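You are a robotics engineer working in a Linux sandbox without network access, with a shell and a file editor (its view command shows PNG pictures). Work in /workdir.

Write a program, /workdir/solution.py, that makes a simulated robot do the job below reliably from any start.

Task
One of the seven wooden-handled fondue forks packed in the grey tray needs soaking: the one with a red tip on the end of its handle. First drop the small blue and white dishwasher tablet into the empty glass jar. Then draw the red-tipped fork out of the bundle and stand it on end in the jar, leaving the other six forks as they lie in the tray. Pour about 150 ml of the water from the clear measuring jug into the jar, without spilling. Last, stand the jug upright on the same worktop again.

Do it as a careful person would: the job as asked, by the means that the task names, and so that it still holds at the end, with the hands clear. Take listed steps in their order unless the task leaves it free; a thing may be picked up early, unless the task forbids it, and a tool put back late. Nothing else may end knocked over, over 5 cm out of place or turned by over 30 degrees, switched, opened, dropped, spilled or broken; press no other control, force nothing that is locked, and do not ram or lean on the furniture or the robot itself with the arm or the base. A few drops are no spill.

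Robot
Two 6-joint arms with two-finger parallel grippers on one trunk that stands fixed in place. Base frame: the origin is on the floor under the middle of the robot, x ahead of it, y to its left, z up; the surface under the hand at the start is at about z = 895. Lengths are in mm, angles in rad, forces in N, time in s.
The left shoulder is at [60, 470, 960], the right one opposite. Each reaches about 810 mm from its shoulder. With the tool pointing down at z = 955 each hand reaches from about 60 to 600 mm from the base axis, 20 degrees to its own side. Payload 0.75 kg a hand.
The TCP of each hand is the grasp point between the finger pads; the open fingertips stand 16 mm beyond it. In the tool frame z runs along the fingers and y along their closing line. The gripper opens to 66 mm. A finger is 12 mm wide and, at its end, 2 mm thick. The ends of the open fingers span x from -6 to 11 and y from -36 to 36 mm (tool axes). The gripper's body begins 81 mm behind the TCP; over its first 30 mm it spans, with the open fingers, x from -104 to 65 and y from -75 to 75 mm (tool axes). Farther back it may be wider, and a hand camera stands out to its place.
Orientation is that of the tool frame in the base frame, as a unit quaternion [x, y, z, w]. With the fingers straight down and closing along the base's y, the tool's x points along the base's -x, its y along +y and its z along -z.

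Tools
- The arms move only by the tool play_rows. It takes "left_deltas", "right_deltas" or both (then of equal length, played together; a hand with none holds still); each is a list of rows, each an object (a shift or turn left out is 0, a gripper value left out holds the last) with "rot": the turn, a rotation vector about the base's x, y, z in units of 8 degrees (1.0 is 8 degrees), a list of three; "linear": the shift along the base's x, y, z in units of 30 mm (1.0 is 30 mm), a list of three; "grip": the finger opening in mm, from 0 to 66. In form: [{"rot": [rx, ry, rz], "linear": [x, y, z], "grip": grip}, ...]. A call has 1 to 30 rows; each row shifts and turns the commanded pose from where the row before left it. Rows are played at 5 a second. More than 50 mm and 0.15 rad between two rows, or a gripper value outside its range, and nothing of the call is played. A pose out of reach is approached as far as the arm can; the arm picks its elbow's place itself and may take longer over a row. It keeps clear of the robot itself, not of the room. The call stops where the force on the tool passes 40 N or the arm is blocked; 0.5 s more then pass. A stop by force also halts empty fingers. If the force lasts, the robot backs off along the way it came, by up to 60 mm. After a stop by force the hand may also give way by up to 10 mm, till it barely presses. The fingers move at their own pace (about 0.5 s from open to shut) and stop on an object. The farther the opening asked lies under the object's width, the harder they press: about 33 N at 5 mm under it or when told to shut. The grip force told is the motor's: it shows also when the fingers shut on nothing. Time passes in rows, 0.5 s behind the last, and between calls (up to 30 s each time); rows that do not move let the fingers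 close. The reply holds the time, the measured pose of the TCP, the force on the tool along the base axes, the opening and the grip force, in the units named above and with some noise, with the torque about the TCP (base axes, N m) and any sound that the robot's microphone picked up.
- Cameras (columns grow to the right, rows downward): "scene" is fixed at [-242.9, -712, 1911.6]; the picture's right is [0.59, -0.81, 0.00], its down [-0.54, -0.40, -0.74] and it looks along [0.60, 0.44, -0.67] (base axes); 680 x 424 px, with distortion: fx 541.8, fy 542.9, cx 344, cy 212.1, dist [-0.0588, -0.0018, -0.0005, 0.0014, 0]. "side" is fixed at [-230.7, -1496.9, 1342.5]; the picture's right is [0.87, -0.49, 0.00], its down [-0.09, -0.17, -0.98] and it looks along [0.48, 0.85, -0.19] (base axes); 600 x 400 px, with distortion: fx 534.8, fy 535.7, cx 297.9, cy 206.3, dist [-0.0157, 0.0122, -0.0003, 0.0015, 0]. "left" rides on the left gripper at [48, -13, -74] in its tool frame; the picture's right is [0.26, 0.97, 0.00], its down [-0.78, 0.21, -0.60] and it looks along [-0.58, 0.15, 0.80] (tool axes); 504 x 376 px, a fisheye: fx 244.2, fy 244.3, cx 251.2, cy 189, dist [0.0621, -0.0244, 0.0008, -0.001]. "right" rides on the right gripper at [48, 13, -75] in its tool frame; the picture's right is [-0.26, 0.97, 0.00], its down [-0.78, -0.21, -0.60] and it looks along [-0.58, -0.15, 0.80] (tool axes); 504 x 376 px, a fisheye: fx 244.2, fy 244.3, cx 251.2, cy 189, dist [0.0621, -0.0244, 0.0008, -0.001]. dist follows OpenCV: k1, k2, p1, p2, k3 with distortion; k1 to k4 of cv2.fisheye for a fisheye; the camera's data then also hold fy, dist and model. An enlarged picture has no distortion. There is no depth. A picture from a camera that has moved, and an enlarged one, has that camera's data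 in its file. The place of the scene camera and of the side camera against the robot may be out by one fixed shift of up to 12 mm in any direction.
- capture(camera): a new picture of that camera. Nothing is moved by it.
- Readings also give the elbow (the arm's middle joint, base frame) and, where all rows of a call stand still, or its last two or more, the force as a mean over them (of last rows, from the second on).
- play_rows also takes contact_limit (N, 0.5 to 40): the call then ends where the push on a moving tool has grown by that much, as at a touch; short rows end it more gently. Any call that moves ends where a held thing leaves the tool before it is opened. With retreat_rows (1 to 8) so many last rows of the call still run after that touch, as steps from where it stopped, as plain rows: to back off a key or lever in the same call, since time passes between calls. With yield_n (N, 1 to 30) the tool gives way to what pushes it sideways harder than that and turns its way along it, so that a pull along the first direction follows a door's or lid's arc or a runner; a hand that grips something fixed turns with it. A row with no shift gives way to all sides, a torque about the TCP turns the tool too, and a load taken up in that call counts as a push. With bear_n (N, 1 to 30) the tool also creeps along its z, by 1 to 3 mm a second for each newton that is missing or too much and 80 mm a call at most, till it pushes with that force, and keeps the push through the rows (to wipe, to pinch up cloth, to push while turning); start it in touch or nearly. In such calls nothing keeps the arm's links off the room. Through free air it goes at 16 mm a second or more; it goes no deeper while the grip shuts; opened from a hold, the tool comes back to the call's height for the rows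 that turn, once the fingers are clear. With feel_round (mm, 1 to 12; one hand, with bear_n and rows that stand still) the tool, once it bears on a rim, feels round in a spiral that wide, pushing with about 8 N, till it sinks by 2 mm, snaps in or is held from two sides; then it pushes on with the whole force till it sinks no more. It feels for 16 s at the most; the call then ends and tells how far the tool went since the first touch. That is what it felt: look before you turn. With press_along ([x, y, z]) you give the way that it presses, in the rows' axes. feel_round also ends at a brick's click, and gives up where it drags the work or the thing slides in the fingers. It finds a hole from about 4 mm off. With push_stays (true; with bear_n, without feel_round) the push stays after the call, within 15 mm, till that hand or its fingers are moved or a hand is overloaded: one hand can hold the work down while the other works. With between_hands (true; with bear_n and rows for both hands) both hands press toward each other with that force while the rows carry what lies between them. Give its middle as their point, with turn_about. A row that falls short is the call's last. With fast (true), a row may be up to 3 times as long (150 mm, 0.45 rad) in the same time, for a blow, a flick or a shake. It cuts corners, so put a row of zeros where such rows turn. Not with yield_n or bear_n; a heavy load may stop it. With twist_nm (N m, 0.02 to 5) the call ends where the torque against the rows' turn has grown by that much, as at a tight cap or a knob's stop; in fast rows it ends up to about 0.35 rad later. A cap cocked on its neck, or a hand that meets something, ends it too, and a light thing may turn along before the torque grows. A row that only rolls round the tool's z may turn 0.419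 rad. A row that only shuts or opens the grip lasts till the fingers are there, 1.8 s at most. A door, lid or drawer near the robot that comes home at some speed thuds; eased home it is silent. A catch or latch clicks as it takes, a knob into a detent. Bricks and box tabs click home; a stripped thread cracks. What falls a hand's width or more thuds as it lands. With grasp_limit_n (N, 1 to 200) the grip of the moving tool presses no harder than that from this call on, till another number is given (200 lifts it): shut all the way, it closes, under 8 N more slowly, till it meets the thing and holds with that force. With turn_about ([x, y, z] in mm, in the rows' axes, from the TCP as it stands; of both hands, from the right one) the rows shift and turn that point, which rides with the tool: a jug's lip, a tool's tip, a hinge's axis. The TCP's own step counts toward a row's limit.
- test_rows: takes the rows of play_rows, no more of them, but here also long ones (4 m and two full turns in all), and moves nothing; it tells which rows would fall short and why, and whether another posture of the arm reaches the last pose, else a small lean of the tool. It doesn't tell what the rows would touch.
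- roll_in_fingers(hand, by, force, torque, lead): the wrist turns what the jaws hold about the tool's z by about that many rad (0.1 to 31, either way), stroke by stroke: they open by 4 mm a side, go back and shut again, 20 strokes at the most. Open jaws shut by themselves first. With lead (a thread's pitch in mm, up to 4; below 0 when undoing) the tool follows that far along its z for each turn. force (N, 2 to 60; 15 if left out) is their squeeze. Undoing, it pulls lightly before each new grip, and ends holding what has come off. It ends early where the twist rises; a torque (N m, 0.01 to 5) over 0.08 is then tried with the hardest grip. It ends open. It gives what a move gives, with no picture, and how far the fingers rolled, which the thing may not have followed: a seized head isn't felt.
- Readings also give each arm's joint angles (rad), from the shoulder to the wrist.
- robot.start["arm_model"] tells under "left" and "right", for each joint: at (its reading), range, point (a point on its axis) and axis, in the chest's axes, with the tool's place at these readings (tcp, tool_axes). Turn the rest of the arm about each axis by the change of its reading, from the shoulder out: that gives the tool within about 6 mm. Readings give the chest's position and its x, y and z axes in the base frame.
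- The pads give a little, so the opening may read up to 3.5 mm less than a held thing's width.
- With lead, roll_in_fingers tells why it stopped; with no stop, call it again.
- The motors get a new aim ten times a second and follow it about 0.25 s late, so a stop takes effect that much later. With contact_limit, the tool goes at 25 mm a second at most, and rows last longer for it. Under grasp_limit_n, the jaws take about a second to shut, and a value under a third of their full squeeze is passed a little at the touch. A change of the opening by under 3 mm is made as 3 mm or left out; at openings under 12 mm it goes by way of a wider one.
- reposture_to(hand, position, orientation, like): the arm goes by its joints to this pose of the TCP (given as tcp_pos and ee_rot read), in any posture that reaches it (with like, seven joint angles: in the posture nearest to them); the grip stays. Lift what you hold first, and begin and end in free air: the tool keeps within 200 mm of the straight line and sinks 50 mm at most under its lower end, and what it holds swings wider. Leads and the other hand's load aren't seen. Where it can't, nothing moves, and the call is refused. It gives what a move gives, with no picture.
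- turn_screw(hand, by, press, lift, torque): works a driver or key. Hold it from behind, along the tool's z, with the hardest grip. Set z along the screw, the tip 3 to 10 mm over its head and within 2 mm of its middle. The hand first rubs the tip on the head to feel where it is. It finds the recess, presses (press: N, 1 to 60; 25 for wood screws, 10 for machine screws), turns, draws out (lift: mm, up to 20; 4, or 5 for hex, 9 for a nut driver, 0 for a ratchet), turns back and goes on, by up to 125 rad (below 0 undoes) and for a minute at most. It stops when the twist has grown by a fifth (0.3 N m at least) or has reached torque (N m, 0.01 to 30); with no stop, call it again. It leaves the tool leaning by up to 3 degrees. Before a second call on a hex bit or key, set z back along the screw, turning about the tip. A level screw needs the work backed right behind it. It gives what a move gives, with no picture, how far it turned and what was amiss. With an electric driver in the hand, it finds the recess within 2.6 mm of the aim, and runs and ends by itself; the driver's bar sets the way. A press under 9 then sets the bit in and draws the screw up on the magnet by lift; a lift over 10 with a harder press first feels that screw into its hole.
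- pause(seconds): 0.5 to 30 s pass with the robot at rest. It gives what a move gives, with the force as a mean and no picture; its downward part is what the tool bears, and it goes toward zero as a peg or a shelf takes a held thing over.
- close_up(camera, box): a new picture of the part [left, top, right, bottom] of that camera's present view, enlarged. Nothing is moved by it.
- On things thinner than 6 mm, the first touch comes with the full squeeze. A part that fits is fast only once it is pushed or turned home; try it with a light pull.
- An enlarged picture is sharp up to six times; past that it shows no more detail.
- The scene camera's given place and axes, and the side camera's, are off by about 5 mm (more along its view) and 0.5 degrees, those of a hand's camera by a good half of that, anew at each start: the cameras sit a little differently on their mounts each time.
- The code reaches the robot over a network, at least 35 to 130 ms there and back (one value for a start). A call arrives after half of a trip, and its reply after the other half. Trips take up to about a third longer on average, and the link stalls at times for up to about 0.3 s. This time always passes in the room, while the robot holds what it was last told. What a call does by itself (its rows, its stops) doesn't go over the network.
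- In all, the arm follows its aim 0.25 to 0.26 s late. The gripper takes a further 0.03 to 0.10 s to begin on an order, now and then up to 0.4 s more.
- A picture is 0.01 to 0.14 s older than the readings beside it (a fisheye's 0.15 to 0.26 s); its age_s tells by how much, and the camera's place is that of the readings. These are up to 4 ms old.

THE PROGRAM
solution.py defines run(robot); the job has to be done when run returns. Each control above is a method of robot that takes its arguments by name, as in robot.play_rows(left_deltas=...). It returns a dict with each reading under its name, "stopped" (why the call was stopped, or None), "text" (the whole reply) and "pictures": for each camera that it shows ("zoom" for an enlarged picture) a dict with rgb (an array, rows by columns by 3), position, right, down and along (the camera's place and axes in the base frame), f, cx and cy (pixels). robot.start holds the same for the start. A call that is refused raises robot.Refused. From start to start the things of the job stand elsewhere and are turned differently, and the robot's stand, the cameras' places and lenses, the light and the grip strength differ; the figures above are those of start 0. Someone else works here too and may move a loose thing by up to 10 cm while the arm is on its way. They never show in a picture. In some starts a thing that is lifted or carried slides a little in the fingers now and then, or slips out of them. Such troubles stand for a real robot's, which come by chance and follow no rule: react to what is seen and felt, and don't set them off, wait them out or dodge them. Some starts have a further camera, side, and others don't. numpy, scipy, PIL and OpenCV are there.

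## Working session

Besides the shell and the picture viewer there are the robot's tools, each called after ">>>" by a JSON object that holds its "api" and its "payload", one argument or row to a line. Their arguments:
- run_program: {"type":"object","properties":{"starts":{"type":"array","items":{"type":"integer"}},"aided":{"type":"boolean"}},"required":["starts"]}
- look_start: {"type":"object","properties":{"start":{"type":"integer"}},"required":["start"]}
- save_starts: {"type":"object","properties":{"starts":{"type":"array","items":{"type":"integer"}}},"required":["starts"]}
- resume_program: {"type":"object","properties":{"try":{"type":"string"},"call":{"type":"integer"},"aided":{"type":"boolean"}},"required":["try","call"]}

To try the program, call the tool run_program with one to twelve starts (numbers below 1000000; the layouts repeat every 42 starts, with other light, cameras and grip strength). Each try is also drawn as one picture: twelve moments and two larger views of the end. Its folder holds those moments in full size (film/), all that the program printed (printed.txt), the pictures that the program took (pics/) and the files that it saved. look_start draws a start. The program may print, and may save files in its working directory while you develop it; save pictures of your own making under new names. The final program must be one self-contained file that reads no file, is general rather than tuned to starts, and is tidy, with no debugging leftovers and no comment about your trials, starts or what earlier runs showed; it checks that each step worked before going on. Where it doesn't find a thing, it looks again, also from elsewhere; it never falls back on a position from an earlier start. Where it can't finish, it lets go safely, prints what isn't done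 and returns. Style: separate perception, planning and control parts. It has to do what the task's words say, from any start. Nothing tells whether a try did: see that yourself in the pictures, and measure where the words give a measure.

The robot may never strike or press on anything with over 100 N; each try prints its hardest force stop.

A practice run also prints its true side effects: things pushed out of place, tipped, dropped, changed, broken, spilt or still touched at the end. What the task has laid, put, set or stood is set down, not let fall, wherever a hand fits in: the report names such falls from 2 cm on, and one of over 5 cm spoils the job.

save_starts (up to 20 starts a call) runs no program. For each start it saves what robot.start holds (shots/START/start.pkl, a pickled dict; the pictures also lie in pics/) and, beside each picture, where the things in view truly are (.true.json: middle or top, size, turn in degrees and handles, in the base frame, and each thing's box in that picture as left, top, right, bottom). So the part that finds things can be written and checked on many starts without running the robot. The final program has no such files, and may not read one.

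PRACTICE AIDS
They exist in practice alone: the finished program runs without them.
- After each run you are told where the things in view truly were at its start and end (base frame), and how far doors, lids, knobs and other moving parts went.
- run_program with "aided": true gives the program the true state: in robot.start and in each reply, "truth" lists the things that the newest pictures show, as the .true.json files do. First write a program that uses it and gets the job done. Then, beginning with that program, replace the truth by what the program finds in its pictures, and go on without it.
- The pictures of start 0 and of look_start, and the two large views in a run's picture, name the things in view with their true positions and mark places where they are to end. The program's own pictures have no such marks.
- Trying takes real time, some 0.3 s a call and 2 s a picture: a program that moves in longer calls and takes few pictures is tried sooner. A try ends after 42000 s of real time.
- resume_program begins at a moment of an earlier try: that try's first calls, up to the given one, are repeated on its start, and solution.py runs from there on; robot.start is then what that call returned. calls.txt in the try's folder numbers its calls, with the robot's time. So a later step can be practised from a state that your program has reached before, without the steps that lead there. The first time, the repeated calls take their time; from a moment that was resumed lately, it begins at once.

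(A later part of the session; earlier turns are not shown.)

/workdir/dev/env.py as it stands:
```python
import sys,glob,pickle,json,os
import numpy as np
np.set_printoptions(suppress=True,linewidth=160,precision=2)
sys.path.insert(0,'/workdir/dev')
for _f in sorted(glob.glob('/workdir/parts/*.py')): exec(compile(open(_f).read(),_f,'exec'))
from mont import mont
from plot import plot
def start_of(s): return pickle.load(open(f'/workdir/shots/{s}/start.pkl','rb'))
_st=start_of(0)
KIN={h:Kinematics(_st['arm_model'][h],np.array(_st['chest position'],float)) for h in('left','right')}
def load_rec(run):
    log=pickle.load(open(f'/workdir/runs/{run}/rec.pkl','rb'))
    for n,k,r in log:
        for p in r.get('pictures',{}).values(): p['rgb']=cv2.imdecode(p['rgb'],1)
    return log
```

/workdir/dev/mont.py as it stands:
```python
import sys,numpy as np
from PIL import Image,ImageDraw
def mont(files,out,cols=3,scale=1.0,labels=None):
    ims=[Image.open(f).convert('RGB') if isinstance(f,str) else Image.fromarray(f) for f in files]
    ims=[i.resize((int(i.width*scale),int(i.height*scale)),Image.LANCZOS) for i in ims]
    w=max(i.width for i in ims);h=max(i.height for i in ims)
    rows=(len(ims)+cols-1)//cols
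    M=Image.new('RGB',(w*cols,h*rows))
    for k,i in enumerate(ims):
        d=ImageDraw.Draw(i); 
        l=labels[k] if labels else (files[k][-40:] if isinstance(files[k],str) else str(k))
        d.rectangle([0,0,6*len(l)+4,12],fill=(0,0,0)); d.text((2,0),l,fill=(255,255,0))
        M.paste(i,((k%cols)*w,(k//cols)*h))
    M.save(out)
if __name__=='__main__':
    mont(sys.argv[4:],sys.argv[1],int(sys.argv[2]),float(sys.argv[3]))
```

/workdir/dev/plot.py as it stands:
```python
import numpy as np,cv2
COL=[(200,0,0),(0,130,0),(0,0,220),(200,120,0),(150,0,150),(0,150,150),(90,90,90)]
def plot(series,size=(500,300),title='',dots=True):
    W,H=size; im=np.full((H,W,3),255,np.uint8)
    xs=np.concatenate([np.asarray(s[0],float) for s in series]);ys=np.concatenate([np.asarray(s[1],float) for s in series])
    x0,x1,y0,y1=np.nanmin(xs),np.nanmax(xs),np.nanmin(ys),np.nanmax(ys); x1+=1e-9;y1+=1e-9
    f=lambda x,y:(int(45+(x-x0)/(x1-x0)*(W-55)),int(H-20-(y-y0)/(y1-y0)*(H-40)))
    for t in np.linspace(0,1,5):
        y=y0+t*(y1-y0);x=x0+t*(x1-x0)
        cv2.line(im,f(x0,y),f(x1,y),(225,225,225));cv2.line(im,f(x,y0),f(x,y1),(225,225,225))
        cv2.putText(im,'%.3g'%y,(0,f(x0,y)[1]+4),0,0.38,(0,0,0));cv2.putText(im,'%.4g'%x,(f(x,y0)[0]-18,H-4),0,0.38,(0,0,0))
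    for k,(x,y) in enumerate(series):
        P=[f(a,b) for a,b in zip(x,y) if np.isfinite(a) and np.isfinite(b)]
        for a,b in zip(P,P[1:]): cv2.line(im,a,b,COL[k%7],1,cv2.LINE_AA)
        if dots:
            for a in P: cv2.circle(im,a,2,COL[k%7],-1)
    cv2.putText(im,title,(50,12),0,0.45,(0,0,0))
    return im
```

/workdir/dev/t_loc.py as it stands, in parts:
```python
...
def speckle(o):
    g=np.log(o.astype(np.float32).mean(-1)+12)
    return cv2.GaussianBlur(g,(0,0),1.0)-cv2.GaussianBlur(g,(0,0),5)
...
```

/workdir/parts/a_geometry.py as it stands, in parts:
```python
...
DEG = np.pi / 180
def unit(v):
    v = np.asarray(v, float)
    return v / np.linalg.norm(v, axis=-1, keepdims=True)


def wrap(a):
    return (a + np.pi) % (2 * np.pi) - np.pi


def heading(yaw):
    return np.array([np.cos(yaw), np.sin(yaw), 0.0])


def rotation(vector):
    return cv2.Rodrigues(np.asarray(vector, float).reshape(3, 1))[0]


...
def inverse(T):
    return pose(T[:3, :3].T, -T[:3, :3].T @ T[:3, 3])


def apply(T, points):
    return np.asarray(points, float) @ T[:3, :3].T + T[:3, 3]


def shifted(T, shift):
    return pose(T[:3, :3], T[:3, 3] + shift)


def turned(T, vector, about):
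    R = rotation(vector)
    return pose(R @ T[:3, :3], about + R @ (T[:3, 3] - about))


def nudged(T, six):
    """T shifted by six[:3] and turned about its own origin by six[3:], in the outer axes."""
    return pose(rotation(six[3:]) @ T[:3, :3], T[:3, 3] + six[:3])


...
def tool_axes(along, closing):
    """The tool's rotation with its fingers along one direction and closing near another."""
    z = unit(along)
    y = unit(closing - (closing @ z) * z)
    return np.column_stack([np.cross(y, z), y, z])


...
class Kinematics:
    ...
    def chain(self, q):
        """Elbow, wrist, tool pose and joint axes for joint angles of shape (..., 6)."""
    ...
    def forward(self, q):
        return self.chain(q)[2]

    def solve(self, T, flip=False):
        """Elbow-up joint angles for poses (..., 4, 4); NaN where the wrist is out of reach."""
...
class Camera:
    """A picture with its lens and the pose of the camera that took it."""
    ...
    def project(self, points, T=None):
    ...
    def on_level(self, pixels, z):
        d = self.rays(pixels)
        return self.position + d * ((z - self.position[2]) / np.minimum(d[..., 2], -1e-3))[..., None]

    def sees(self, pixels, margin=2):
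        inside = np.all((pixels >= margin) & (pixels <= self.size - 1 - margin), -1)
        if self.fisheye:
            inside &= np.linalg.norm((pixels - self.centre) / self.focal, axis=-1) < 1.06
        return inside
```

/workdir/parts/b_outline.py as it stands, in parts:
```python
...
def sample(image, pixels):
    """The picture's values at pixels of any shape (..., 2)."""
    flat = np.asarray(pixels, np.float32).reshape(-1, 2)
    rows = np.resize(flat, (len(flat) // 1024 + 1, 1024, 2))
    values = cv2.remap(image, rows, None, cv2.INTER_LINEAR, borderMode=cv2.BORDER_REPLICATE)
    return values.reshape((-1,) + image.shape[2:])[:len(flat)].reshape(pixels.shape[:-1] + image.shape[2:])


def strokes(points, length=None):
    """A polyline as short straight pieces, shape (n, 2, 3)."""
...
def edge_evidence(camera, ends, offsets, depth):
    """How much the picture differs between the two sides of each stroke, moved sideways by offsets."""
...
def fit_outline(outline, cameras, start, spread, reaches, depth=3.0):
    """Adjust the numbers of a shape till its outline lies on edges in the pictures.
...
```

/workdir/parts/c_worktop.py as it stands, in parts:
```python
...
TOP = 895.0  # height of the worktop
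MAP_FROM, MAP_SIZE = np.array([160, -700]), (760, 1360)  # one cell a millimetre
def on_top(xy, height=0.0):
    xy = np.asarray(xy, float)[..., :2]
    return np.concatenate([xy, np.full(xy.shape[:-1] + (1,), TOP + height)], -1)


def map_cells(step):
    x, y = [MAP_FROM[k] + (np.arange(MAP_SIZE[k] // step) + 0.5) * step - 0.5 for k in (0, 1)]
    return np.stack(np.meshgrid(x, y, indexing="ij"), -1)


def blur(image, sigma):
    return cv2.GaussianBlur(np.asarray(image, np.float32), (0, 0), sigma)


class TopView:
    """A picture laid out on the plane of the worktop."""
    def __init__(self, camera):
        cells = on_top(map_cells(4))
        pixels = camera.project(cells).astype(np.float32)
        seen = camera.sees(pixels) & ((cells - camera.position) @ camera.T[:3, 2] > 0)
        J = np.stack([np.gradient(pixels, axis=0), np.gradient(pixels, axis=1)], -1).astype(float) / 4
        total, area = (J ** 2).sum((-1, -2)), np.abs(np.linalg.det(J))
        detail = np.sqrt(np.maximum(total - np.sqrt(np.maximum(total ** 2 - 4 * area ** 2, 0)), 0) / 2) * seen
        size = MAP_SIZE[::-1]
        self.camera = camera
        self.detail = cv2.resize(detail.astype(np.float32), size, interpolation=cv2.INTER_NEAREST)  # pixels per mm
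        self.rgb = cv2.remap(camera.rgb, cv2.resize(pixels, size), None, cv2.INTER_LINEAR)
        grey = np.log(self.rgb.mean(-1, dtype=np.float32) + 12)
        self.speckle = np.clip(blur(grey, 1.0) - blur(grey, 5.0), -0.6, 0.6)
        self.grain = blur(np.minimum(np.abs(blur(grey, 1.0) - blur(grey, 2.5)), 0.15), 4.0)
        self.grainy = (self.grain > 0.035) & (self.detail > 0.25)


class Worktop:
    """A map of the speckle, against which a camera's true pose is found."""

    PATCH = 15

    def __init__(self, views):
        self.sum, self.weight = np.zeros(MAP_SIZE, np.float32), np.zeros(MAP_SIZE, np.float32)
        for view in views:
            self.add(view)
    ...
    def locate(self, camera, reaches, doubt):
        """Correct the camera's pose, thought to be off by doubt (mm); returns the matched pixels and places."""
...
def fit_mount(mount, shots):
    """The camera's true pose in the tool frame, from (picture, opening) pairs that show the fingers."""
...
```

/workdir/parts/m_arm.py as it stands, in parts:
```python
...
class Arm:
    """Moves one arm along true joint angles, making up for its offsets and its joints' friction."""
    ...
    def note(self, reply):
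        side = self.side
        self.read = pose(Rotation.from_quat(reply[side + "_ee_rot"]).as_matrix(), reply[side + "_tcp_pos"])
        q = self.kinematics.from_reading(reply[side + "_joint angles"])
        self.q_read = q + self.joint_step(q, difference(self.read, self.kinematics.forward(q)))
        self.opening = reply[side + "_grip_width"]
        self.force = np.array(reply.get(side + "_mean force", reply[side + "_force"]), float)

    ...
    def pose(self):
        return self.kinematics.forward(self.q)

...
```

```bash
cd /workdir
cat >> dev/env.py <<'E'
def cam_of(d):
    c=Camera.__new__(Camera); c.__dict__.update(d); return c
def views(run): return [cam_of(d) for d in pickle.load(open(f'/workdir/runs/{run}/views.pkl','rb'))]
SURVEYS=[42,85,129,176,227,273,317,361,409,459]
def layout(s):
    th={}
    for k in (s%42,s%42+42,s%42+84):
      for f in glob.glob(f'/workdir/shots/{k}/pics/*.true.json'):
        for t in json.load(open(f))['things']:
            if t['name']=='right worktop' or 'centre' in t: th.setdefault(t['name'],[]).append(t)
    L={}; g=lambda n:th[n][0]
    t=g('dishwasher tablet'); L['tablet']=np.r_[t['centre'][:2],t['yaw']*DEG]
    L['jar']=np.array(g('empty jar')['centre'][:2])
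    t=g('measuring jug'); L['jug']=np.r_[np.array(t['centre'][:2])+23.5*heading(t['yaw']*DEG)[:2],t['yaw']*DEG]
    L['fork']=np.array(g('fondue fork')['centre'][:2]); L['tray']=L['fork']-[0,3]
    w=g('right worktop')['top']; L['x0']=w[0]-200; L['dy']=w[1]+250
    return L
E
python3 - <<'E'
exec(open('/workdir/dev/env.py').read())
cs=views('018_start409'); ims=[]
for c in cs:
    v=TopView(c); g=np.clip(v.grain/0.1*255,0,255).astype(np.uint8)*(v.detail>0.25)
    ims.append(np.concatenate([v.rgb*(v.detail>0.25)[...,None],np.dstack([g]*3)],0)[::-1,::-1].astype(np.uint8).copy())
mont(ims,'out/m.png',6,0.24)
E
```

```text
(no output)
```

View /workdir/out/m.png

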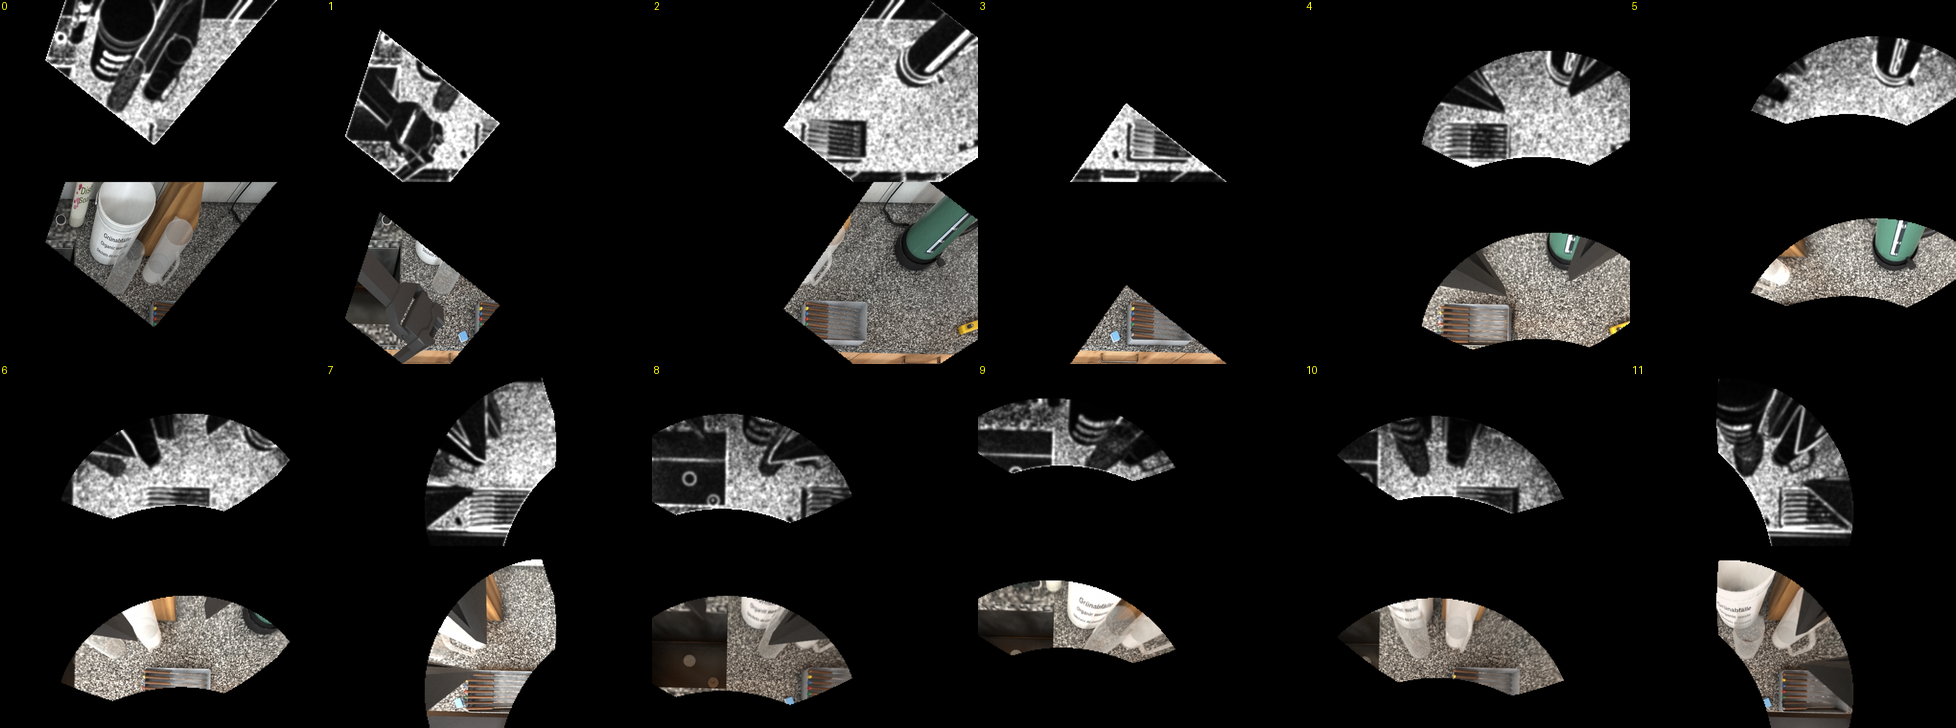

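```bash
cd /workdir && cat > dev/t_grain.py <<'E'
exec(open('/workdir/dev/env.py').read())
def iso(v):
    g=blur(np.log(v.rgb.mean(-1,dtype=np.float32)+12),1.0); g=g-blur(g,4)
    gx,gy=np.gradient(g); n=np.maximum(np.hypot(gx,gy)/0.12,1); gx/=n; gy/=n
    a,b,c=blur(gx*gx,4),blur(gx*gy,4),blur(gy*gy,4)
    return np.sqrt(np.maximum((a+c)/2-np.hypot((a-c)/2,b),0))
if __name__=='__main__':
  cells=map_cells(1)
  for s in SURVEYS[::2]:
    L=layout(s); print(s)
    bare=(cells[...,0]>L['x0']+20)&(cells[...,0]<L['x0']+290)&(cells[...,1]<L['tray'][1]-150)&(cells[...,1]>-560)&(cells[...,1]<L['jug'][1]-150)
    jar=np.linalg.norm(cells-L['jar'],axis=-1)<35
    B={};J={}
    for k,c in enumerate(cs:=views(f'018_start{s}')):
        v=TopView(c); m=iso(v)
        for lo,hi in((.2,.3),(.3,.4),(.4,.55),(.55,.75),(.75,3)):
            d=(v.detail>lo)&(v.detail<=hi)
            if (d&bare).sum()>2000: B.setdefault((c.fisheye,lo),[]).append(np.percentile(m[d&bare],50))
            if (d&jar).sum()>1000: J.setdefault((c.fisheye,lo),[]).append(np.percentile(m[d&jar],50))
    print('  bare',{k:(np.array(B[k])*1000).astype(int).tolist() for k in sorted(B)}); print('  jar',{k:(np.array(J[k])*1000).astype(int).tolist() for k in sorted(J)})
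E
python3 dev/t_grain.py | sed 's/False/S/g; s/True/H/g'
```

```text
42
  bare {(S, 0.55): [58, 58], (H, 0.2): [21, 15, 2], (H, 0.3): [39, 39], (H, 0.4): [48, 52, 50], (H, 0.55): [54, 55], (H, 0.75): [56]}
  jar {(S, 0.75): [17, 17], (H, 0.2): [7], (H, 0.3): [3], (H, 0.4): [16, 12], (H, 0.55): [11, 12], (H, 0.75): [42]}
129
  bare {(S, 0.55): [58, 58], (H, 0.2): [14, 2], (H, 0.3): [20, 32], (H, 0.4): [32, 30], (H, 0.55): [41, 42], (H, 0.75): [43]}
  jar {(S, 0.75): [15, 15], (H, 0.2): [3], (H, 0.3): [4, 5, 4], (H, 0.4): [6, 8, 10, 8], (H, 0.55): [7]}
227
  bare {(S, 0.55): [58], (H, 0.4): [48], (H, 0.55): [53, 55]}
  jar {(S, 0.75): [13, 13], (H, 0.2): [2], (H, 0.3): [9, 3, 5], (H, 0.4): [13, 8, 13, 5, 6], (H, 0.55): [11]}
317
  bare {(S, 0.4): [55], (H, 0.2): [8], (H, 0.3): [35], (H, 0.4): [47], (H, 0.55): [53, 55]}
  jar {(S, 0.55): [17, 17, 15], (H, 0.3): [15], (H, 0.4): [18, 12], (H, 0.55): [13]}
409
  bare {(S, 0.4): [53], (S, 0.55): [57], (H, 0.2): [26, 13, 3], (H, 0.3): [43, 31], (H, 0.4): [49, 55, 50, 34], (H, 0.55): [54, 55, 54], (H, 0.75): [55, 55]}
  jar {(S, 0.55): [15, 14], (S, 0.75): [16, 15], (H, 0.2): [5, 4, 9], (H, 0.3): [9], (H, 0.4): [8, 10, 9], (H, 0.55): [9], (H, 0.75): [6]}
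```

```bash
cd /workdir && python3 - <<'E'
p='parts/c_worktop.py'; s=open(p).read()
old=s[s.index("        grey = np.log(self.rgb.mean"):s.index("class Worktop:")]
new='''        grey = np.log(self.rgb.mean(-1, dtype=np.float32) + 12)
        self.speckle = np.clip(blur(grey, 1.0) - blur(grey, 5.0), -0.6, 0.6)
        slope = np.array(np.gradient(self.speckle))
        gx, gy = slope / np.maximum(np.hypot(*slope) / 0.12, 1)
        xx, xy, yy = blur(gx * gx, 4), blur(gx * gy, 4), blur(gy * gy, 4)
        self.grain = np.sqrt(np.maximum((xx + yy) / 2 - np.hypot((xx - yy) / 2, xy), 0))  # blind to straight edges
        self.grainy = (self.grain > 0.02) & (self.detail > 0.25)
        self.bare = (self.grain > 0.03) & (self.detail > 0.25)  # no glass in between


'''
s=s.replace(old,new); open(p,'w').write(s)
E
cat > parts/d_things.py <<'E'


# ======================================================================================
# Perception: the things of the job. Each has a frame at the middle of its foot, z upward;
# the jug's spout lies along x; the fork's frame is at its red tip, with z towards the prongs.
# ======================================================================================

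TABLET_SIZE = np.array([36.0, 26.0, 14.0])
JAR_HEIGHT, JAR_FLOOR, JAR_BORE, JAR_MOUTH = 125.0, 6.0, 41.0, 35.0
JAR_PROFILE = np.array([(43, 2), (44, 10), (44, 97), (38, 110), (38, JAR_HEIGHT)])  # radius, height
JUG_HEIGHT = 140.0
JUG_PROFILE = np.array([(43, 1), (48, JUG_HEIGHT)])
JUG_HANDLE = np.array([(-52, 0, 118.7), (-73, 0, 117.5), (-83, 0, 114), (-88, 0, 105), (-87.3, 0, 87),
                       (-86.7, 0, 68), (-86, 0, 50), (-82, 0, 40), (-73, 0, 34.5), (-50, 0, 30)])
HANDLE_RADIUS = 6.2
FORK_LENGTH, FORK_HANDLE, FORK_RADIUS = 246.0, 100.0, 5.0


def standing(x, y, yaw=0.0):
    return pose(rotation(yaw * Z), on_top([x, y]))


def yaw_of(T):
    return np.arctan2(T[1, 0], T[0, 0])


def ring(radius, height, angles):
    return np.stack(np.broadcast_arrays(radius * np.cos(angles), radius * np.sin(angles), height), -1)


def facing_arc(eye, radius, height, half=70 * DEG, count=8):
    """The part of a level circle that faces the eye."""
    return strokes(ring(radius, height, np.arctan2(eye[1], eye[0]) + np.linspace(-half, half, count + 1)))


def vessel_outline(profile, eye):
    """Flanks, rim and foot of a round vessel, as seen from eye in its own frame."""
    heights = np.linspace(profile[0, 1] + 4, profile[-1, 1], 9)
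    radii = np.interp(heights, profile[:, 1], profile[:, 0])
    bearing, aside = np.arctan2(eye[1], eye[0]), np.arccos(np.minimum(radii / np.hypot(*eye[:2]), 0.9))
    flanks = [strokes(ring(radii, heights, bearing + side * aside)) for side in (-1, 1)]
    return np.concatenate(flanks + [strokes(ring(*profile[-1], np.linspace(0.4, 2 * np.pi - 0.4, 19))),
                                    facing_arc(eye, *profile[0])])


def tube_outline(line, radius, eye):
    """The two flanks of a round bar along a line of points."""
    pieces = strokes(line)
    aside = radius * unit(np.cross(pieces[:, 1] - pieces[:, 0], pieces.mean(1) - eye))[:, None]
    return np.concatenate([pieces + aside, pieces - aside])


def jar_outline(eye):
    return vessel_outline(JAR_PROFILE, eye)


def jug_body_outline(eye):
    return vessel_outline(JUG_PROFILE, eye)


def jug_outline(eye):
    return np.concatenate([jug_body_outline(eye), tube_outline(JUG_HANDLE, HANDLE_RADIUS, eye)])


def tablet_outline(eye):
    """The border of the blue upper half."""
    sides = []
    for out, along in ((X, Y), (-X, Y), (Y, X), (-Y, X)):
        middle = out * TABLET_SIZE / 2
        height = TABLET_SIZE[2] / (2 if (eye - middle) @ out > 0 else 1)
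        sides.append(strokes(middle + height * Z + np.outer(np.linspace(-0.4, 0.4, 4), along * TABLET_SIZE)))
    return np.concatenate(sides)


def fork_outline(eye):
    across = unit(np.cross(Z, eye)) * FORK_RADIUS * 0.7
    ends = [[[*across[:2], z], [*-across[:2], z]] for z in (0.0, 10.0)]
    return np.concatenate([tube_outline(np.outer(np.linspace(2, FORK_HANDLE - 5, 9), Z), FORK_RADIUS, eye), ends])


def fit_thing(shape, T, cameras, shift, turn, reaches, depth=3.0, about=(0, 0, 0)):
    """Refine a thing's pose, doubtful by shift (mm) and turn (rad) along the base's axes; also the evidence."""
    spread = np.r_[np.broadcast_to(shift, 3), np.broadcast_to(turn, 3)].astype(float)
    free, pivot = spread > 0, pose(p=about)

    def placed(numbers):
        six = np.zeros(6)
        six[free] = numbers
        return nudged(T @ pivot, six) @ inverse(pivot)

    def outline(numbers, camera):
        P = placed(numbers)
        return apply(P, shape(apply(inverse(P), camera.position)))

    cameras = [c for c in cameras if c.sees(c.project(outline(0 * spread[free], c))).mean() > 0.4]
    if not cameras:
        return T, 0.0
    numbers, evidence = fit_outline(outline, cameras, 0 * spread[free], spread[free], reaches, depth)
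    return placed(numbers), float(np.mean(np.sort(evidence)[::-1][:(len(evidence) + 1) // 2]))


def peaks(points, scores, apart, count):
    """The best points, no two of them near each other."""
    chosen = []
    while len(chosen) < count and len(points):
        chosen.append(points[np.argmax(scores)])
        far = np.linalg.norm(points - chosen[-1], axis=1) > apart
        points, scores = points[far], scores[far]
    return chosen


def veiled_places(views, count):
    """Places where something round, pale and of a jar's size hides the worktop's speckle."""
    covered = ~np.any([view.bare for view in views], 0) & np.any([view.detail > 0.3 for view in views], 0)
    room = cv2.distanceTransform(covered.astype(np.uint8), cv2.DIST_L2, 3)
    places = np.argwhere(room[::5, ::5] > 22) * 5 + MAP_FROM
    turn = np.r_[np.linspace(-90, 90, 7), [-90, 90] * 3, np.linspace(90, 270, 7)] * DEG
    height = np.r_[np.zeros(7), np.repeat([30, 60, 90], 2), np.full(7, 125)]
    scores = np.zeros(len(places))
    for view in views:
        eye = view.camera.position
        angles = np.arctan2(eye[1] - places[:, 1], eye[0] - places[:, 0])[:, None] + turn

        def behind(layer, radius):
            points = on_top(places)[:, None] + ring(radius, height, angles)
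            ground = eye + (points - eye) * ((eye[2] - TOP) / np.maximum(eye[2] - points[..., 2], 1))[..., None]
            return sample(np.pad(layer[1:-1, 1:-1].astype(np.float32), 1), (ground[..., :2] - MAP_FROM)[..., ::-1])

        colour = blur(view.rgb, 3)
        pale = (np.ptp(colour, axis=-1) < 0.25 * colour.max(-1)) & (colour.max(-1) > 60) & (view.detail > 0.25)
        bare_inside = behind(view.bare, 34) + behind(view.bare, 15)
        scores += (behind(view.bare, 55) * behind(pale & ~view.bare, 34) - 2 * bare_inside).sum(1)
    return peaks(places[scores > 3], scores[scores > 3], 45, count)


def handle_yaw(xy, cameras):
    """The jug's turn at which its handle is best seen."""
    yaws = np.arange(0, 360, 4) * DEG
    poses, total = [standing(*xy, yaw) for yaw in yaws], np.zeros(len(yaws))
    for camera in cameras:
        space = [apply(T, tube_outline(JUG_HANDLE, HANDLE_RADIUS, apply(inverse(T), camera.position))) for T in poses]
        scale = camera.focal[0] / np.linalg.norm(on_top(xy, 70) - camera.position)
        ends = camera.project(np.concatenate(space))
        score = edge_evidence(camera, ends, np.linspace(-2, 2, 7) * scale, max(4 * scale, 2.5))[0]
        score = np.minimum(np.sqrt(np.maximum(score.max(1), 0)), 1.2).reshape(len(yaws), 2, -1).min(1).mean(1)
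        total += score - np.median(score)
    return yaws[np.argmax(total)]


def find_vessels(cameras, views):
    """Fits of jar and jug at each veiled place, as two lists of (evidence, pose), the best first."""
    jars, jugs = [], []
    for xy in veiled_places(views, 4):
        for shape, fits in ((jar_outline, jars), (jug_body_outline, jugs)):
            T, evidence = fit_thing(shape, standing(*xy), cameras, (8, 8, 0), 0, (16, 6, 3))
            fits.append((evidence, T))
    return [sorted(fits, key=lambda fit: -fit[0]) for fits in (jars, jugs)]


def colour_blobs(camera, mask, height, least, most):
    """Patches of a mask with an area between least and most (mm2), as points at a height over the worktop."""
    count, labels, stats, _ = cv2.connectedComponentsWithStats(mask.astype(np.uint8))
    blobs = []
    for label in np.flatnonzero(stats[1:, cv2.CC_STAT_AREA] >= 6) + 1:
        pixels = np.argwhere(labels == label)[:, ::-1]
        points = camera.on_level(pixels, TOP + height)
        area = len(pixels) * (np.linalg.norm(points.mean(0) - camera.position) / camera.focal[0]) ** 2
        if least < area < most and camera.sees(pixels).all() and np.all(np.abs(points.mean(0)[:2] - [450, -50]) < [330, 560]):
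            blobs.append(points)
    return blobs


def agreed(points, within):
    """The mean of the largest group of points that lie together, or None."""
    if not len(points):
        return None
    points = np.array(points)
    near = np.linalg.norm(points[:, None] - points, axis=-1) < within
    return points[near[np.argmax(near.sum(1))]].mean(0)


def channels(camera):
    return np.moveaxis(blur(camera.rgb, 0.7) + 8, -1, 0)


def find_tablet(cameras):
    """The tablet lying on the worktop, or None."""
    blobs = []
    for camera in cameras:
        r, g, b = channels(camera)
        blobs += colour_blobs(camera, (b > 1.22 * r) & (g > 1.1 * r) & (b > g) & (b > 90), 11, 400, 1700)
    middle = agreed([blob.mean(0) for blob in blobs], 15)
    if middle is None:
        return None
    fits = [fit_thing(tablet_outline, standing(*middle[:2], yaw), cameras, (4, 4, 0), (0, 0, 0.3), (6, 3, 1.5), 2.0)
            for yaw in np.arange(0, 180, 30) * DEG]
    return max(fits, key=lambda fit: fit[1])[0]


def red_tips(camera, height):
    r, g, b = channels(camera)
    return [blob.mean(0) for blob in colour_blobs(camera, (r > 1.9 * g) & (b > 0.8 * g) & (r > 70), height, 30, 260)]


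def find_fork(cameras):
    """The red-tipped fork with its handle resting on the tray's rim, or None."""
    tip = agreed([tip for camera in cameras for tip in red_tips(camera, 36)], 8)
    if tip is None:
        return None
    ways = [np.cos(7 * DEG) * heading(yaw) - np.sin(7 * DEG) * Z for yaw in np.arange(0, 360, 1.5) * DEG]
    lines = tip + np.array(ways)[:, None] * np.arange(10, FORK_HANDLE - 10, 2)[:, None]
    wood = 0
    for camera in cameras:
        r, _, b = channels(camera)
        pixels = camera.project(lines)
        wood = wood + ((sample(r / b, pixels) > 1.4) & camera.sees(pixels)).mean(1)
    way = ways[np.argmax(ndimage.gaussian_filter1d(wood, 1.5, mode="wrap"))]
    T = pose(tool_axes(way, Z), tip - 4.5 * way - Z)
    return fit_thing(fork_outline, T, cameras, (2, 2, 1), (0.01, 0.01, 0.03), (3, 1.5), 2.0)[0]
E
cat > dev/t_find.py <<'E'
exec(open('/workdir/dev/env.py').read())
import time
for s in (map(int,sys.argv[1:]) if sys.argv[1:] else SURVEYS):
    L=layout(s); cs=views(f'018_start{s}'); t=time.time(); vs=[TopView(c) for c in cs]
    jars,jugs=find_vessels(cs,vs)
    def nm(T):
        for k in('jar','jug'):
            e=T[:2,3]-L[k][:2]
            if np.linalg.norm(e)<25: return k+str(np.round(e,1))
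        return str(T[:2,3].round())
    print(s,'asjar',' '.join('%.2f %s'%(e,nm(T)) for e,T in jars)); print('    asjug',' '.join('%.2f %s'%(e,nm(T)) for e,T in jugs))
    T=min((T for e,T in jugs),key=lambda T:np.linalg.norm(T[:2,3]-L['jug'][:2])); y=handle_yaw(T[:2,3],cs)
    J,e=fit_thing(jug_outline,standing(*T[:2,3],y),cs,(2,2,0),(0,0,0.1),(5,2))
    A=find_tablet(cs); F=find_fork(cs)
    print('    yaw %.1f %.1f'%(wrap(y-L['jug'][2])/DEG,wrap(yaw_of(J)-L['jug'][2])/DEG),'tab',None if A is None else (A[:2,3]-L['tablet'][:2],round(wrap(2*(yaw_of(A)-L['tablet'][2]-np.pi/2))/2/DEG,1)),'fork',None if F is None else (apply(F,[0,0,123])-np.r_[L['fork'],916],F[:3,2]),'%.1fs'%(time.time()-t))
E
python3 dev/t_find.py | sed 's/array//g; s/np.float64//g'
```

```text
42 asjar 0.89 jug[7.  2.2] 0.84 [642. 447.] 0.73 [ 752. -346.] 0.63 [777. 215.]
    asjug 1.28 jug[6.7 2.3] 0.87 [630. 445.] 0.71 [ 750. -347.] 0.61 [788. 221.]
    yaw 1.0 -0.3 tab (([5.52, 4.87]), (-0.0)) fork (([5.82, 5.43, 1.49]), ([-0.  , -0.99, -0.12])) 8.6s
85 asjar 1.15 jar[ 4.2 -6.1] 0.92 jug[ 3.8 -8.7] 0.73 [723.  86.] 0.66 [773. 194.]
    asjug 1.25 jug[ 2.1 -8.1] 0.93 jar[ 4.5 -6.2] 0.65 [728.  98.] 0.63 [774. 191.]
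    yaw 2.0 -0.5 tab (([ 1.02, -3.16]), (-2.8)) fork (([-0.02, -1.36,  1.52]), ([-0.01, -0.99, -0.12])) 9.6s
129 asjar 1.17 jar[0.6 0.5] 0.91 jug[0.9 1.1] 0.66 [ 663. -109.] 0.45 [189. 188.]
    asjug 1.26 jug[1.2 1.1] 0.90 jar[1.1 0.5] 0.57 [ 681. -116.] 0.47 [194. 200.]
    yaw 1.0 -0.1 tab (([-0.98,  2.35]), (-2.1)) fork (([0.33, 3.47, 2.52]), ([ 0.  , -0.99, -0.12])) 8.2s
176 asjar 0.99 jug[ 9.2 -0. ] 0.89 [617. 443.] 0.73 [683. 232.] 0.47 [869. -93.]
    asjug 1.27 jug[ 9.4 -0.7] 0.82 [619. 444.] 0.71 [671. 229.] 0.51 [864. -90.]
    yaw 1.0 -0.5 tab (([7.84, 2.38]), (-0.9)) fork (([8.12, 3.06, 1.5 ]), ([ 0.  , -0.99, -0.12])) 8.8s
227 asjar 1.08 jar[3.1 1.9] 0.84 jug[7.9 1.8] 0.58 [ 174. -499.] 0.56 [710. 265.]
    asjug 1.24 jug[5.9 3.1] 0.80 jar[3.5 1.9] 0.60 [703. 257.] 0.56 [ 173. -495.]
    yaw 1.0 0.9 tab (([1.63, 2.96]), (1.4)) fork (([4.15, 2.8 , 1.37]), ([ 0.01, -0.99, -0.12])) 7.0s
273 asjar 1.00 jug[ 7.1 -5.3] 0.78 [780. 291.] 0.70 [ 301. -348.] 0.55 [ 863. -125.]
    asjug 1.34 jug[ 7.4 -5.8] 0.88 [ 301. -319.] 0.78 [779. 292.] 0.56 [ 861. -124.]
    yaw 0.0 -0.9 tab (([ 3.63, -3.33]), (-1.8)) fork (([ 5.23,  0.36, -0.71]), ([ 0.  , -0.99, -0.12])) 5.8s
317 asjar 1.15 jar[-5.7 -0.7] 0.97 jug[ 1.2 -1.3] 0.80 [ 669. -397.] 0.58 [741. 227.]
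    asjug 1.26 jug[-2.2  1.2] 0.86 jar[-5.  -1.1] 0.74 [ 657. -405.] 0.58 [752. 223.]
    yaw 1.0 -0.1 tab (([-5.35, -1.67]), (1.1)) fork (([-3.5 ,  2.89,  1.42]), ([ 0.01, -0.99, -0.12])) 6.0s
361 asjar 0.96 jug[11.1 -2.9] 0.77 [787. 292.] 0.62 [717. 216.] 0.55 [ 905. -488.]
    asjug 1.28 jug[11.6 -4.8] 0.70 [779. 288.] 0.62 [714. 199.] 0.55 [ 903. -491.]
    yaw 1.0 -0.5 tab (([ 8.32, -2.25]), (4.9)) fork (([102.14,  47.53,  -1.68]), ([ 0.79, -0.6 , -0.13])) 6.4s
409 asjar 1.15 jar[ 1.2 -6.8] 0.92 jug[ 0.5 -8.8] 0.64 [ 866. -248.] 0.64 [ 857. -383.]
    asjug 1.40 jug[-1.4 -7.9] 0.79 jar[ 2.6 -7.1] 0.67 [ 845. -370.] 0.62 [ 868. -249.]
    yaw 0.0 -1.4 tab (([-1.67, -2.8 ]), (-2.5)) fork (([-4.11,  0.15, -0.27]), ([-0.01, -0.99, -0.13])) 6.1s
459 asjar 1.22 jar[ 5.2 -0.4] 0.91 jug[ 6.3 -2.2] 0.58 [776. 203.] 0.55 [825. 193.]
    asjug 1.26 jug[ 6.4 -2.3] 0.87 jar[ 5.6 -1.6] 0.59 [775. 202.] 0.57 [823. 196.]
    yaw 2.0 0.7 tab (([ 5.03, -2.07]), (0.3)) fork (([3.46, 1.27, 1.26]), ([-0.  , -0.99, -0.12])) 7.3s
```

```bash
cd /workdir && cat > dev/t_true.py <<'E'
exec(open('/workdir/dev/env.py').read())
def off(s): L=layout(s); return np.array([L['x0']-230,L['dy']+50,0.])
ref=views('018_start129')
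for c in ref: c.T=shifted(c.T,[-0.3,-1.5,0])
W=Worktop([TopView(c) for c in ref if not c.fisheye])
out={}
for s in [129]+[s for s in SURVEYS if s!=129]:
    cs=views(f'018_start{s}'); o=off(s); log=load_rec(f'018_start{s}'); L=layout(s)
    class R: start=log[0][2]
    arms={h:Arm(R,h) for h in('left','right')}; qs=[]
    for n,k,r in log[1:]:
        if 'left_tcp_pos' in r:
            for a in arms.values(): a.note(r)
        if n=='capture': a=arms[k['camera']]; qs.append((a.side,a.q_read.copy(),a.opening,r['pictures'][a.side]))
    hand=[c for c in cs if c.fisheye]; rows=[]; good=[]
    for c,q in zip(hand,qs):
        c.T=shifted(c.T,-o); m=W.locate(c,(25,5,3),20); c.T=shifted(c.T,o)
        if m is None: print(s,'miss',q[0]); continue
        rows.append((q[0],q[1],m[0],m[1]+o,c.T.copy(),{k:v for k,v in c.__dict__.items() if k!='rgb'})); good.append(c)
    seats={h:fit_mount(a.calibration.seat,[(q[3],q[2]) for q in qs if q[0]==h]) for h,a in arms.items()}
    out[s]=dict(rows=rows,seats=seats,told={h:a.calibration.seat for h,a in arms.items()})
    print(s,[len(r[2]) for r in rows],'jar',fit_thing(jar_outline,standing(*L['jar']),good,(5,5,0),0,(6,3))[0][:2,3]-L['jar'],'jug',fit_thing(jug_outline,standing(*L['jug']),good,(5,5,0),0,(6,3))[0][:2,3]-L['jug'][:2],'tab',fit_thing(tablet_outline,standing(*L['tablet']+[0,0,np.pi/2]),good,(5,5,0),0,(6,3))[0][:2,3]-L['tablet'][:2])
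pickle.dump(out,open('out/true.pkl','wb'))
E
time python3 dev/t_true.py
```

```text
129 [120, 107, 133, 57, 126, 79, 127, 126] jar [ 0.59 -0.79] jug [ 1.41 -0.25] tab [-1.42  1.22]
42 [92, 87, 107, 75, 105, 83, 92, 74] jar [ 0.08 -0.27] jug [ 0.31 -0.41] tab [-1.19  1.09]
85 [106, 99, 102, 83, 111, 108, 104, 115] jar [ 0.45 -0.75] jug [ 1.44 -1.35] tab [-1.92  0.08]
176 [87, 75, 99, 42, 122, 100, 90, 80] jar [0.32 0.01] jug [0.76 0.19] tab [-1.18  1.6 ]
227 [84, 68, 106, 64, 124, 91, 99, 91] jar [ 0.82 -0.51] jug [ 2.21 -0.17] tab [-2.48  3.46]
273 [85, 62, 86, 86, 117, 74, 93, 103] jar [-0.   -0.87] jug [ 0.68 -0.57] tab [0.12 3.27]
317 [94, 70, 97, 57, 111, 86, 94, 103] jar [-1.1  -2.02] jug [ 2.05 -1.7 ] tab [-1.56 -3.05]
361 [86, 127, 111, 91, 108, 80, 85, 95] jar [ 0.8  -0.84] jug [ 2.22 -0.61] tab [ 0.08 -2.04]
409 [89, 62, 103, 45, 112, 53, 107, 103] jar [0.08 0.27] jug [ 0.68 -0.44] tab [-0.57 -1.38]
459 [94, 100, 87, 76, 118, 97, 91, 106] jar [-0.26 -0.58] jug [ 1.69 -0.54] tab [-0.35 -2.44]
real	0m50.482s
user	0m50.789s
sys	0m1.351s
```

```bash
cd /workdir && cat > dev/t_model.py <<'E'
exec(open('/workdir/dev/env.py').read())
D=pickle.load(open('out/true.pkl','rb'))
keys=[(s,h) for s in D for h in('right','left')]
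def offs(s): L=LAY[s]; return np.array([L['x0']-230,L['dy']+50,0.])
LAY={s:layout(s) for s in D}
def levers(K,q):
    e,w,T,ax=K.chain(q); tip=w+0.45*(T[:3,3]-w)
    pts=[((K.shoulder+e)/2,0.8),((e+w)/2,0.9),(tip,0.9)]
    piv=[K.shoulder]*2+[e]+[w]*3; first=[0,0,1,2,2,2]
    return np.array([sum(np.cross(p-piv[j],-9.81*m*Z)@ax[j] for p,m in pts[first[j]:])/1000 for j in range(6)])
R={}
for s,h in keys:
    R[s,h]=[(q,px[::4],pl[::4],cam_of(c),levers(KIN[h],q),T) for hh,q,px,pl,T,c in D[s]['rows'] if hh==h]
SP=np.r_[np.array([2,2,2,3,3,5])*DEG,[0.5*DEG]*3,[0.4]*3]
def res(g,n,s,h,use,per=False):
    n=n*SP; g=g*use; mount=shifted(turned(D[s]['seats'][h],n[6:9],np.array([3.,0,10])),n[9:]+g[6:9]*[1,1 if h=='left' else -1,1]); out=[]
    for q,px,pl,c,tq,T0 in R[s,h]:
        P=pl.copy(); d=(pl-offs(s))[:,:2]-[450,0]; P[:,:2]+=g[:2]+d@(g[2:6].reshape(2,2)*0.01)
        qq=q+n[:6]+np.array([0,g[9],g[10],g[11],g[11],0])*tq*0.1*DEG
        T=KIN[h].forward(qq)@mount; T[2,3]+=g[12]
        out.append(((c.project(P,T)-c.centre)*(1+g[13]*0.01)+c.centre-px).ravel())
    return out if per else np.concatenate(out+[n/SP*0.2])
from scipy.sparse import lil_matrix
for name,idx in(('map',range(6)),('+sag',[*range(6),9,10,11]),('+mount',range(9)),('+z',[*range(6),12]),('+f',[*range(6),13]),('all',range(14))):
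    use=np.zeros(14); use[list(idx)]=1; g=np.zeros(14); N=np.zeros((len(keys),12))
    for it in range(3):
        A=[];b=[]
        for k,(s,h) in enumerate(keys):
            r=res(g,N[k],s,h,use); J=np.zeros((len(r),14+N.size))
            for i in idx: J[:,i]=(res(g+np.eye(14)[i]*1e-3,N[k],s,h,use)-r)/1e-3
            for i in range(12): J[:,14+12*k+i]=(res(g,N[k]+np.eye(12)[i]*1e-3,s,h,use)-r)/1e-3
            A.append(J);b.append(r)
        A=np.vstack(A);b=np.concatenate(b); d=np.linalg.solve(A.T@A+1e-3*np.eye(A.shape[1]),-A.T@b); g+=d[:14]; N+=d[14:].reshape(N.shape)
    print(name,'rms %.3f'%np.sqrt(np.mean(b**2)),g); O=N*SP*np.r_[[57.3]*9,1,1,1]; print('   mean',O.mean(0),'\n   sd  ',O.std(0))
E
time python3 dev/t_model.py
```

```text
map rms 0.409 [ 2.3  -0.25  0.14 -0.56  0.44  0.06  0.    0.    0.    0.    0.    0.    0.    0.  ]
   mean [-0.16 -0.02 -0.13  0.1  -0.42  0.34 -0.07 -0.24 -0.02  0.5   0.25 -1.82] 
   sd   [0.92 0.56 0.72 2.06 1.6  1.79 0.49 0.41 0.14 1.42 1.84 0.95]
+sag rms 0.402 [ 1.23 -0.12 -0.09 -0.53  0.37 -0.06  0.    0.    0.   -0.13 -1.05  5.41  0.    0.  ]
   mean [-0.13  0.02  0.18  0.07 -0.25  0.34 -0.08 -0.39 -0.01  0.29  0.21 -0.66] 
   sd   [0.93 0.54 0.69 2.06 1.6  1.79 0.46 0.42 0.15 1.44 1.92 0.87]
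+mount rms 0.401 [ 1.85 -0.22  0.05 -0.54  0.43  0.    0.63 -0.96 -2.43  0.    0.    0.    0.    0.  ]
   mean [-0.16  0.01 -0.04  0.09 -0.47  0.36 -0.09 -0.31 -0.04 -0.    0.23  0.  ] 
   sd   [0.92 0.56 0.71 2.06 1.61 1.79 0.5  0.41 0.16 1.42 1.75 0.99]
+z rms 0.409 [ 2.29 -0.25  0.14 -0.56  0.44  0.06  0.    0.    0.    0.    0.    0.   -0.03  0.  ]
   mean [-0.16 -0.02 -0.13  0.1  -0.42  0.34 -0.07 -0.24 -0.02  0.49  0.25 -1.83] 
   sd   [0.92 0.56 0.72 2.06 1.6  1.79 0.49 0.41 0.14 1.42 1.84 0.95]
+f rms 0.406 [ 1.96 -0.19  0.06 -0.53  0.42  0.02  0.    0.    0.    0.    0.    0.    0.   -0.32]
   mean [-0.15 -0.01 -0.08  0.09 -0.44  0.32 -0.1  -0.31 -0.01 -0.02  0.15 -0.93] 
   sd   [0.92 0.56 0.71 2.06 1.6  1.79 0.5  0.41 0.15 1.44 1.87 0.98]
all rms 0.397 [ 0.27 -0.1  -0.26 -0.49  0.37 -0.24 -0.13 -1.55 -5.75 -0.18  0.33 -4.4  -5.08 -0.08]
   mean [-0.13  0.18 -0.39  0.07 -0.24  0.35 -0.09 -0.28 -0.04 -0.    0.16 -0.  ] 
   sd   [0.92 0.54 0.68 2.06 1.62 1.77 0.51 0.42 0.13 1.39 1.69 0.99]
real	0m5.471s
user	0m7.369s
sys	0m0.204s
```

```bash
cd /workdir && cat > dev/t_model2.py <<'E'
src=open('/workdir/dev/t_model.py').read(); exec(src[:src.index('SP=np.r_')])
G=np.array([1.85,-.22,.05,-.54,.43,0])
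def fix(pl,s): P=pl.copy(); d=(pl-offs(s))[:,:2]-[450,0]; P[:,:2]+=G[:2]+d@(G[2:6].reshape(2,2)*0.01); return P
for s in D:
    line=[]
    for h in('right','left'):
        rows=[(q,px[::2],fix(pl[::2],s),cam_of(c),T) for hh,q,px,pl,T,c in D[s]['rows'] if hh==h]
        def rms(f,n): r=optimize.least_squares(f,np.zeros(n)); return np.sqrt(np.mean(r.fun**2)),r.x
        fl=np.mean([rms(lambda n:(c.project(P,nudged(T,n*[1,1,1,.01,.01,.01]))-px).ravel(),6)[0] for q,px,P,c,T in rows])
        def f(n,m):
            M=nudged(D[s]['told'][h],n[6:12]*[1,1,1,.01,.01,.01]); k=n[12:16]*(m>=1)
            return np.concatenate([((c.project(P,shifted(KIN[h].forward(q+n[:6]*.01)@M,n[16:19]*(m>=2)))-c.centre)*(1+k[:2]*.01)+c.centre+k[2:]-px).ravel() for q,px,P,c,T in rows]+[n*0.1])
        a,x=rms(lambda n:f(n,0),19); b,y=rms(lambda n:f(n,1),19); c_,z=rms(lambda n:f(n,2),19)
        M=nudged(D[s]['told'][h],x[6:12]*[1,1,1,.01,.01,.01])
        print(s,h[0],'floor %.2f free mount %.2f +lens %.2f +base %.2f'%(fl,a,b,c_),'BA-told',x[6:9].round(1),'fing-told',(D[s]['seats'][h]-D[s]['told'][h])[:3,3].round(1),'lens',y[12:16].round(1),'base',z[16:19].round(1))
E
python3 dev/t_model2.py
```

```text
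129 r floor 0.11 free mount 0.14 +lens 0.14 +base 0.12 BA-told [-0.4  1.6 -0.7] fing-told [-1.3 -0.6  1.9] lens [0.2 0.3 0.9 0.4] base [ 0.  -0.4 -1.8]
129 l floor 0.10 free mount 0.28 +lens 0.24 +base 0.13 BA-told [ 0.   2.5 -5.1] fing-told [-1.1  2.4 -2.2] lens [0.5 0.4 9.9 0.6] base [4.2 0.2 4.4]
42 r floor 0.10 free mount 0.56 +lens 0.51 +base 0.26 BA-told [ 0.3 -3.3  0.5] fing-told [-2.2 -2.1  1. ] lens [ 0.8  1.9 10.3  2.3] base [-3.7 -3.4 -5.4]
42 l floor 0.10 free mount 0.22 +lens 0.21 +base 0.12 BA-told [1.9 0.7 1. ] fing-told [0.2 4.1 2.5] lens [-0.2 -0.6 -2.5 -1.5] base [-2.4 -3.   1.5]
85 r floor 0.11 free mount 0.26 +lens 0.23 +base 0.15 BA-told [-8.6 -3.5  6. ] fing-told [-7.1 -3.7  7.6] lens [ 0.6  0.3 -5.1  1.7] base [ 2.   1.6 -0.2]
85 l floor 0.10 free mount 0.25 +lens 0.23 +base 0.12 BA-told [ 2.2  1.9 -3.3] fing-told [-2.2  2.5 -0.7] lens [-0.4 -0.9 -6.5 -2.3] base [-3.8  0.9 -2.4]
176 r floor 0.09 free mount 0.41 +lens 0.38 +base 0.11 BA-told [ 4.7 -1.8  0.1] fing-told [ 1.  -2.6  0.2] lens [ 0.   0.3  9.7 -0.8] base [-4.5 -0.8 -1.9]
176 l floor 0.10 free mount 0.38 +lens 0.34 +base 0.13 BA-told [ 5.1 -2.2 -1.7] fing-told [ 1.4 -1.  -0.1] lens [ -0.1  -0.9 -10.3   0.5] base [-4.8 -0.1 -4. ]
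227 r floor 0.11 free mount 0.41 +lens 0.38 +base 0.13 BA-told [-6.9  3.9  0.4] fing-told [-5.4  0.1  1.9] lens [0.3 0.2 9.  1.1] base [-5.8  2.   0.2]
227 l floor 0.13 free mount 0.47 +lens 0.41 +base 0.15 BA-told [-5.3  4.7  4.1] fing-told [-3.   2.6  6.5] lens [ 1.7  1.7 15.5  4.3] base [8.4 1.4 0.8]
273 r floor 0.09 free mount 0.21 +lens 0.19 +base 0.11 BA-told [ 0.8  2.6 -2.5] fing-told [ 1.4 -2.   0.6] lens [-0.3 -0.7 -0.4  0.6] base [-1.2  2.9 -1.3]
273 l floor 0.09 free mount 0.24 +lens 0.21 +base 0.13 BA-told [ 4.  -0.3 -3.4] fing-told [0.4 2.1 0.4] lens [-0.5 -0.7 -7.  -0.7] base [-3.8 -0.1 -5.3]
317 r floor 0.10 free mount 0.28 +lens 0.27 +base 0.14 BA-told [-2.2  0.6  5.9] fing-told [-2.2 -0.8  6.1] lens [ 0.2  0.2 -4.5  1.1] base [ 3.4 -0.2 -2. ]
317 l floor 0.11 free mount 0.58 +lens 0.53 +base 0.14 BA-told [-2.6  3.7 -4.7] fing-told [-0.3  0.7 -0.2] lens [ 1.2  0.9 16.7  1.1] base [12.4  1.7  2.2]
361 r floor 0.13 free mount 0.36 +lens 0.32 +base 0.18 BA-told [-4.3  5.5 -1.1] fing-told [-1.7 -1.9  1.3] lens [-1.2 -2.1  6.  -1.3] base [-4.4  3.4  3. ]
361 l floor 0.10 free mount 0.32 +lens 0.28 +base 0.12 BA-told [ 4.5 -2.5 -4.5] fing-told [ 0.7  1.3 -0.7] lens [ -0.8  -1.1 -10.8  -0.9] base [-6.9 -1.  -1.5]
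409 r floor 0.09 free mount 1.06 +lens 1.03 +base 0.16 BA-told [-0.  -2.5  2. ] fing-told [-0.1  1.   2.1] lens [ -0.   -0.4 -17.    1.5] base [14.2 -4.6 -1.8]
409 l floor 0.10 free mount 0.28 +lens 0.25 +base 0.12 BA-told [ 7.3 -1.  -2.4] fing-told [ 2.9  1.7 -1.1] lens [-0.4 -0.5 -8.5  0.2] base [-4.3 -1.  -1.4]
459 r floor 0.11 free mount 0.14 +lens 0.14 +base 0.13 BA-told [ 2.3  2.5 -1.1] fing-told [ 1.4  0.3 -0. ] lens [0.2 0.3 0.  0.7] base [-0.5  0.   1.5]
459 l floor 0.10 free mount 0.20 +lens 0.19 +base 0.15 BA-told [ 3.4 -3.4 -3. ] fing-told [0.5 0.6 0.9] lens [-0.6 -1.  -1.6 -1.2] base [-0.4 -2.3  2.3]
```

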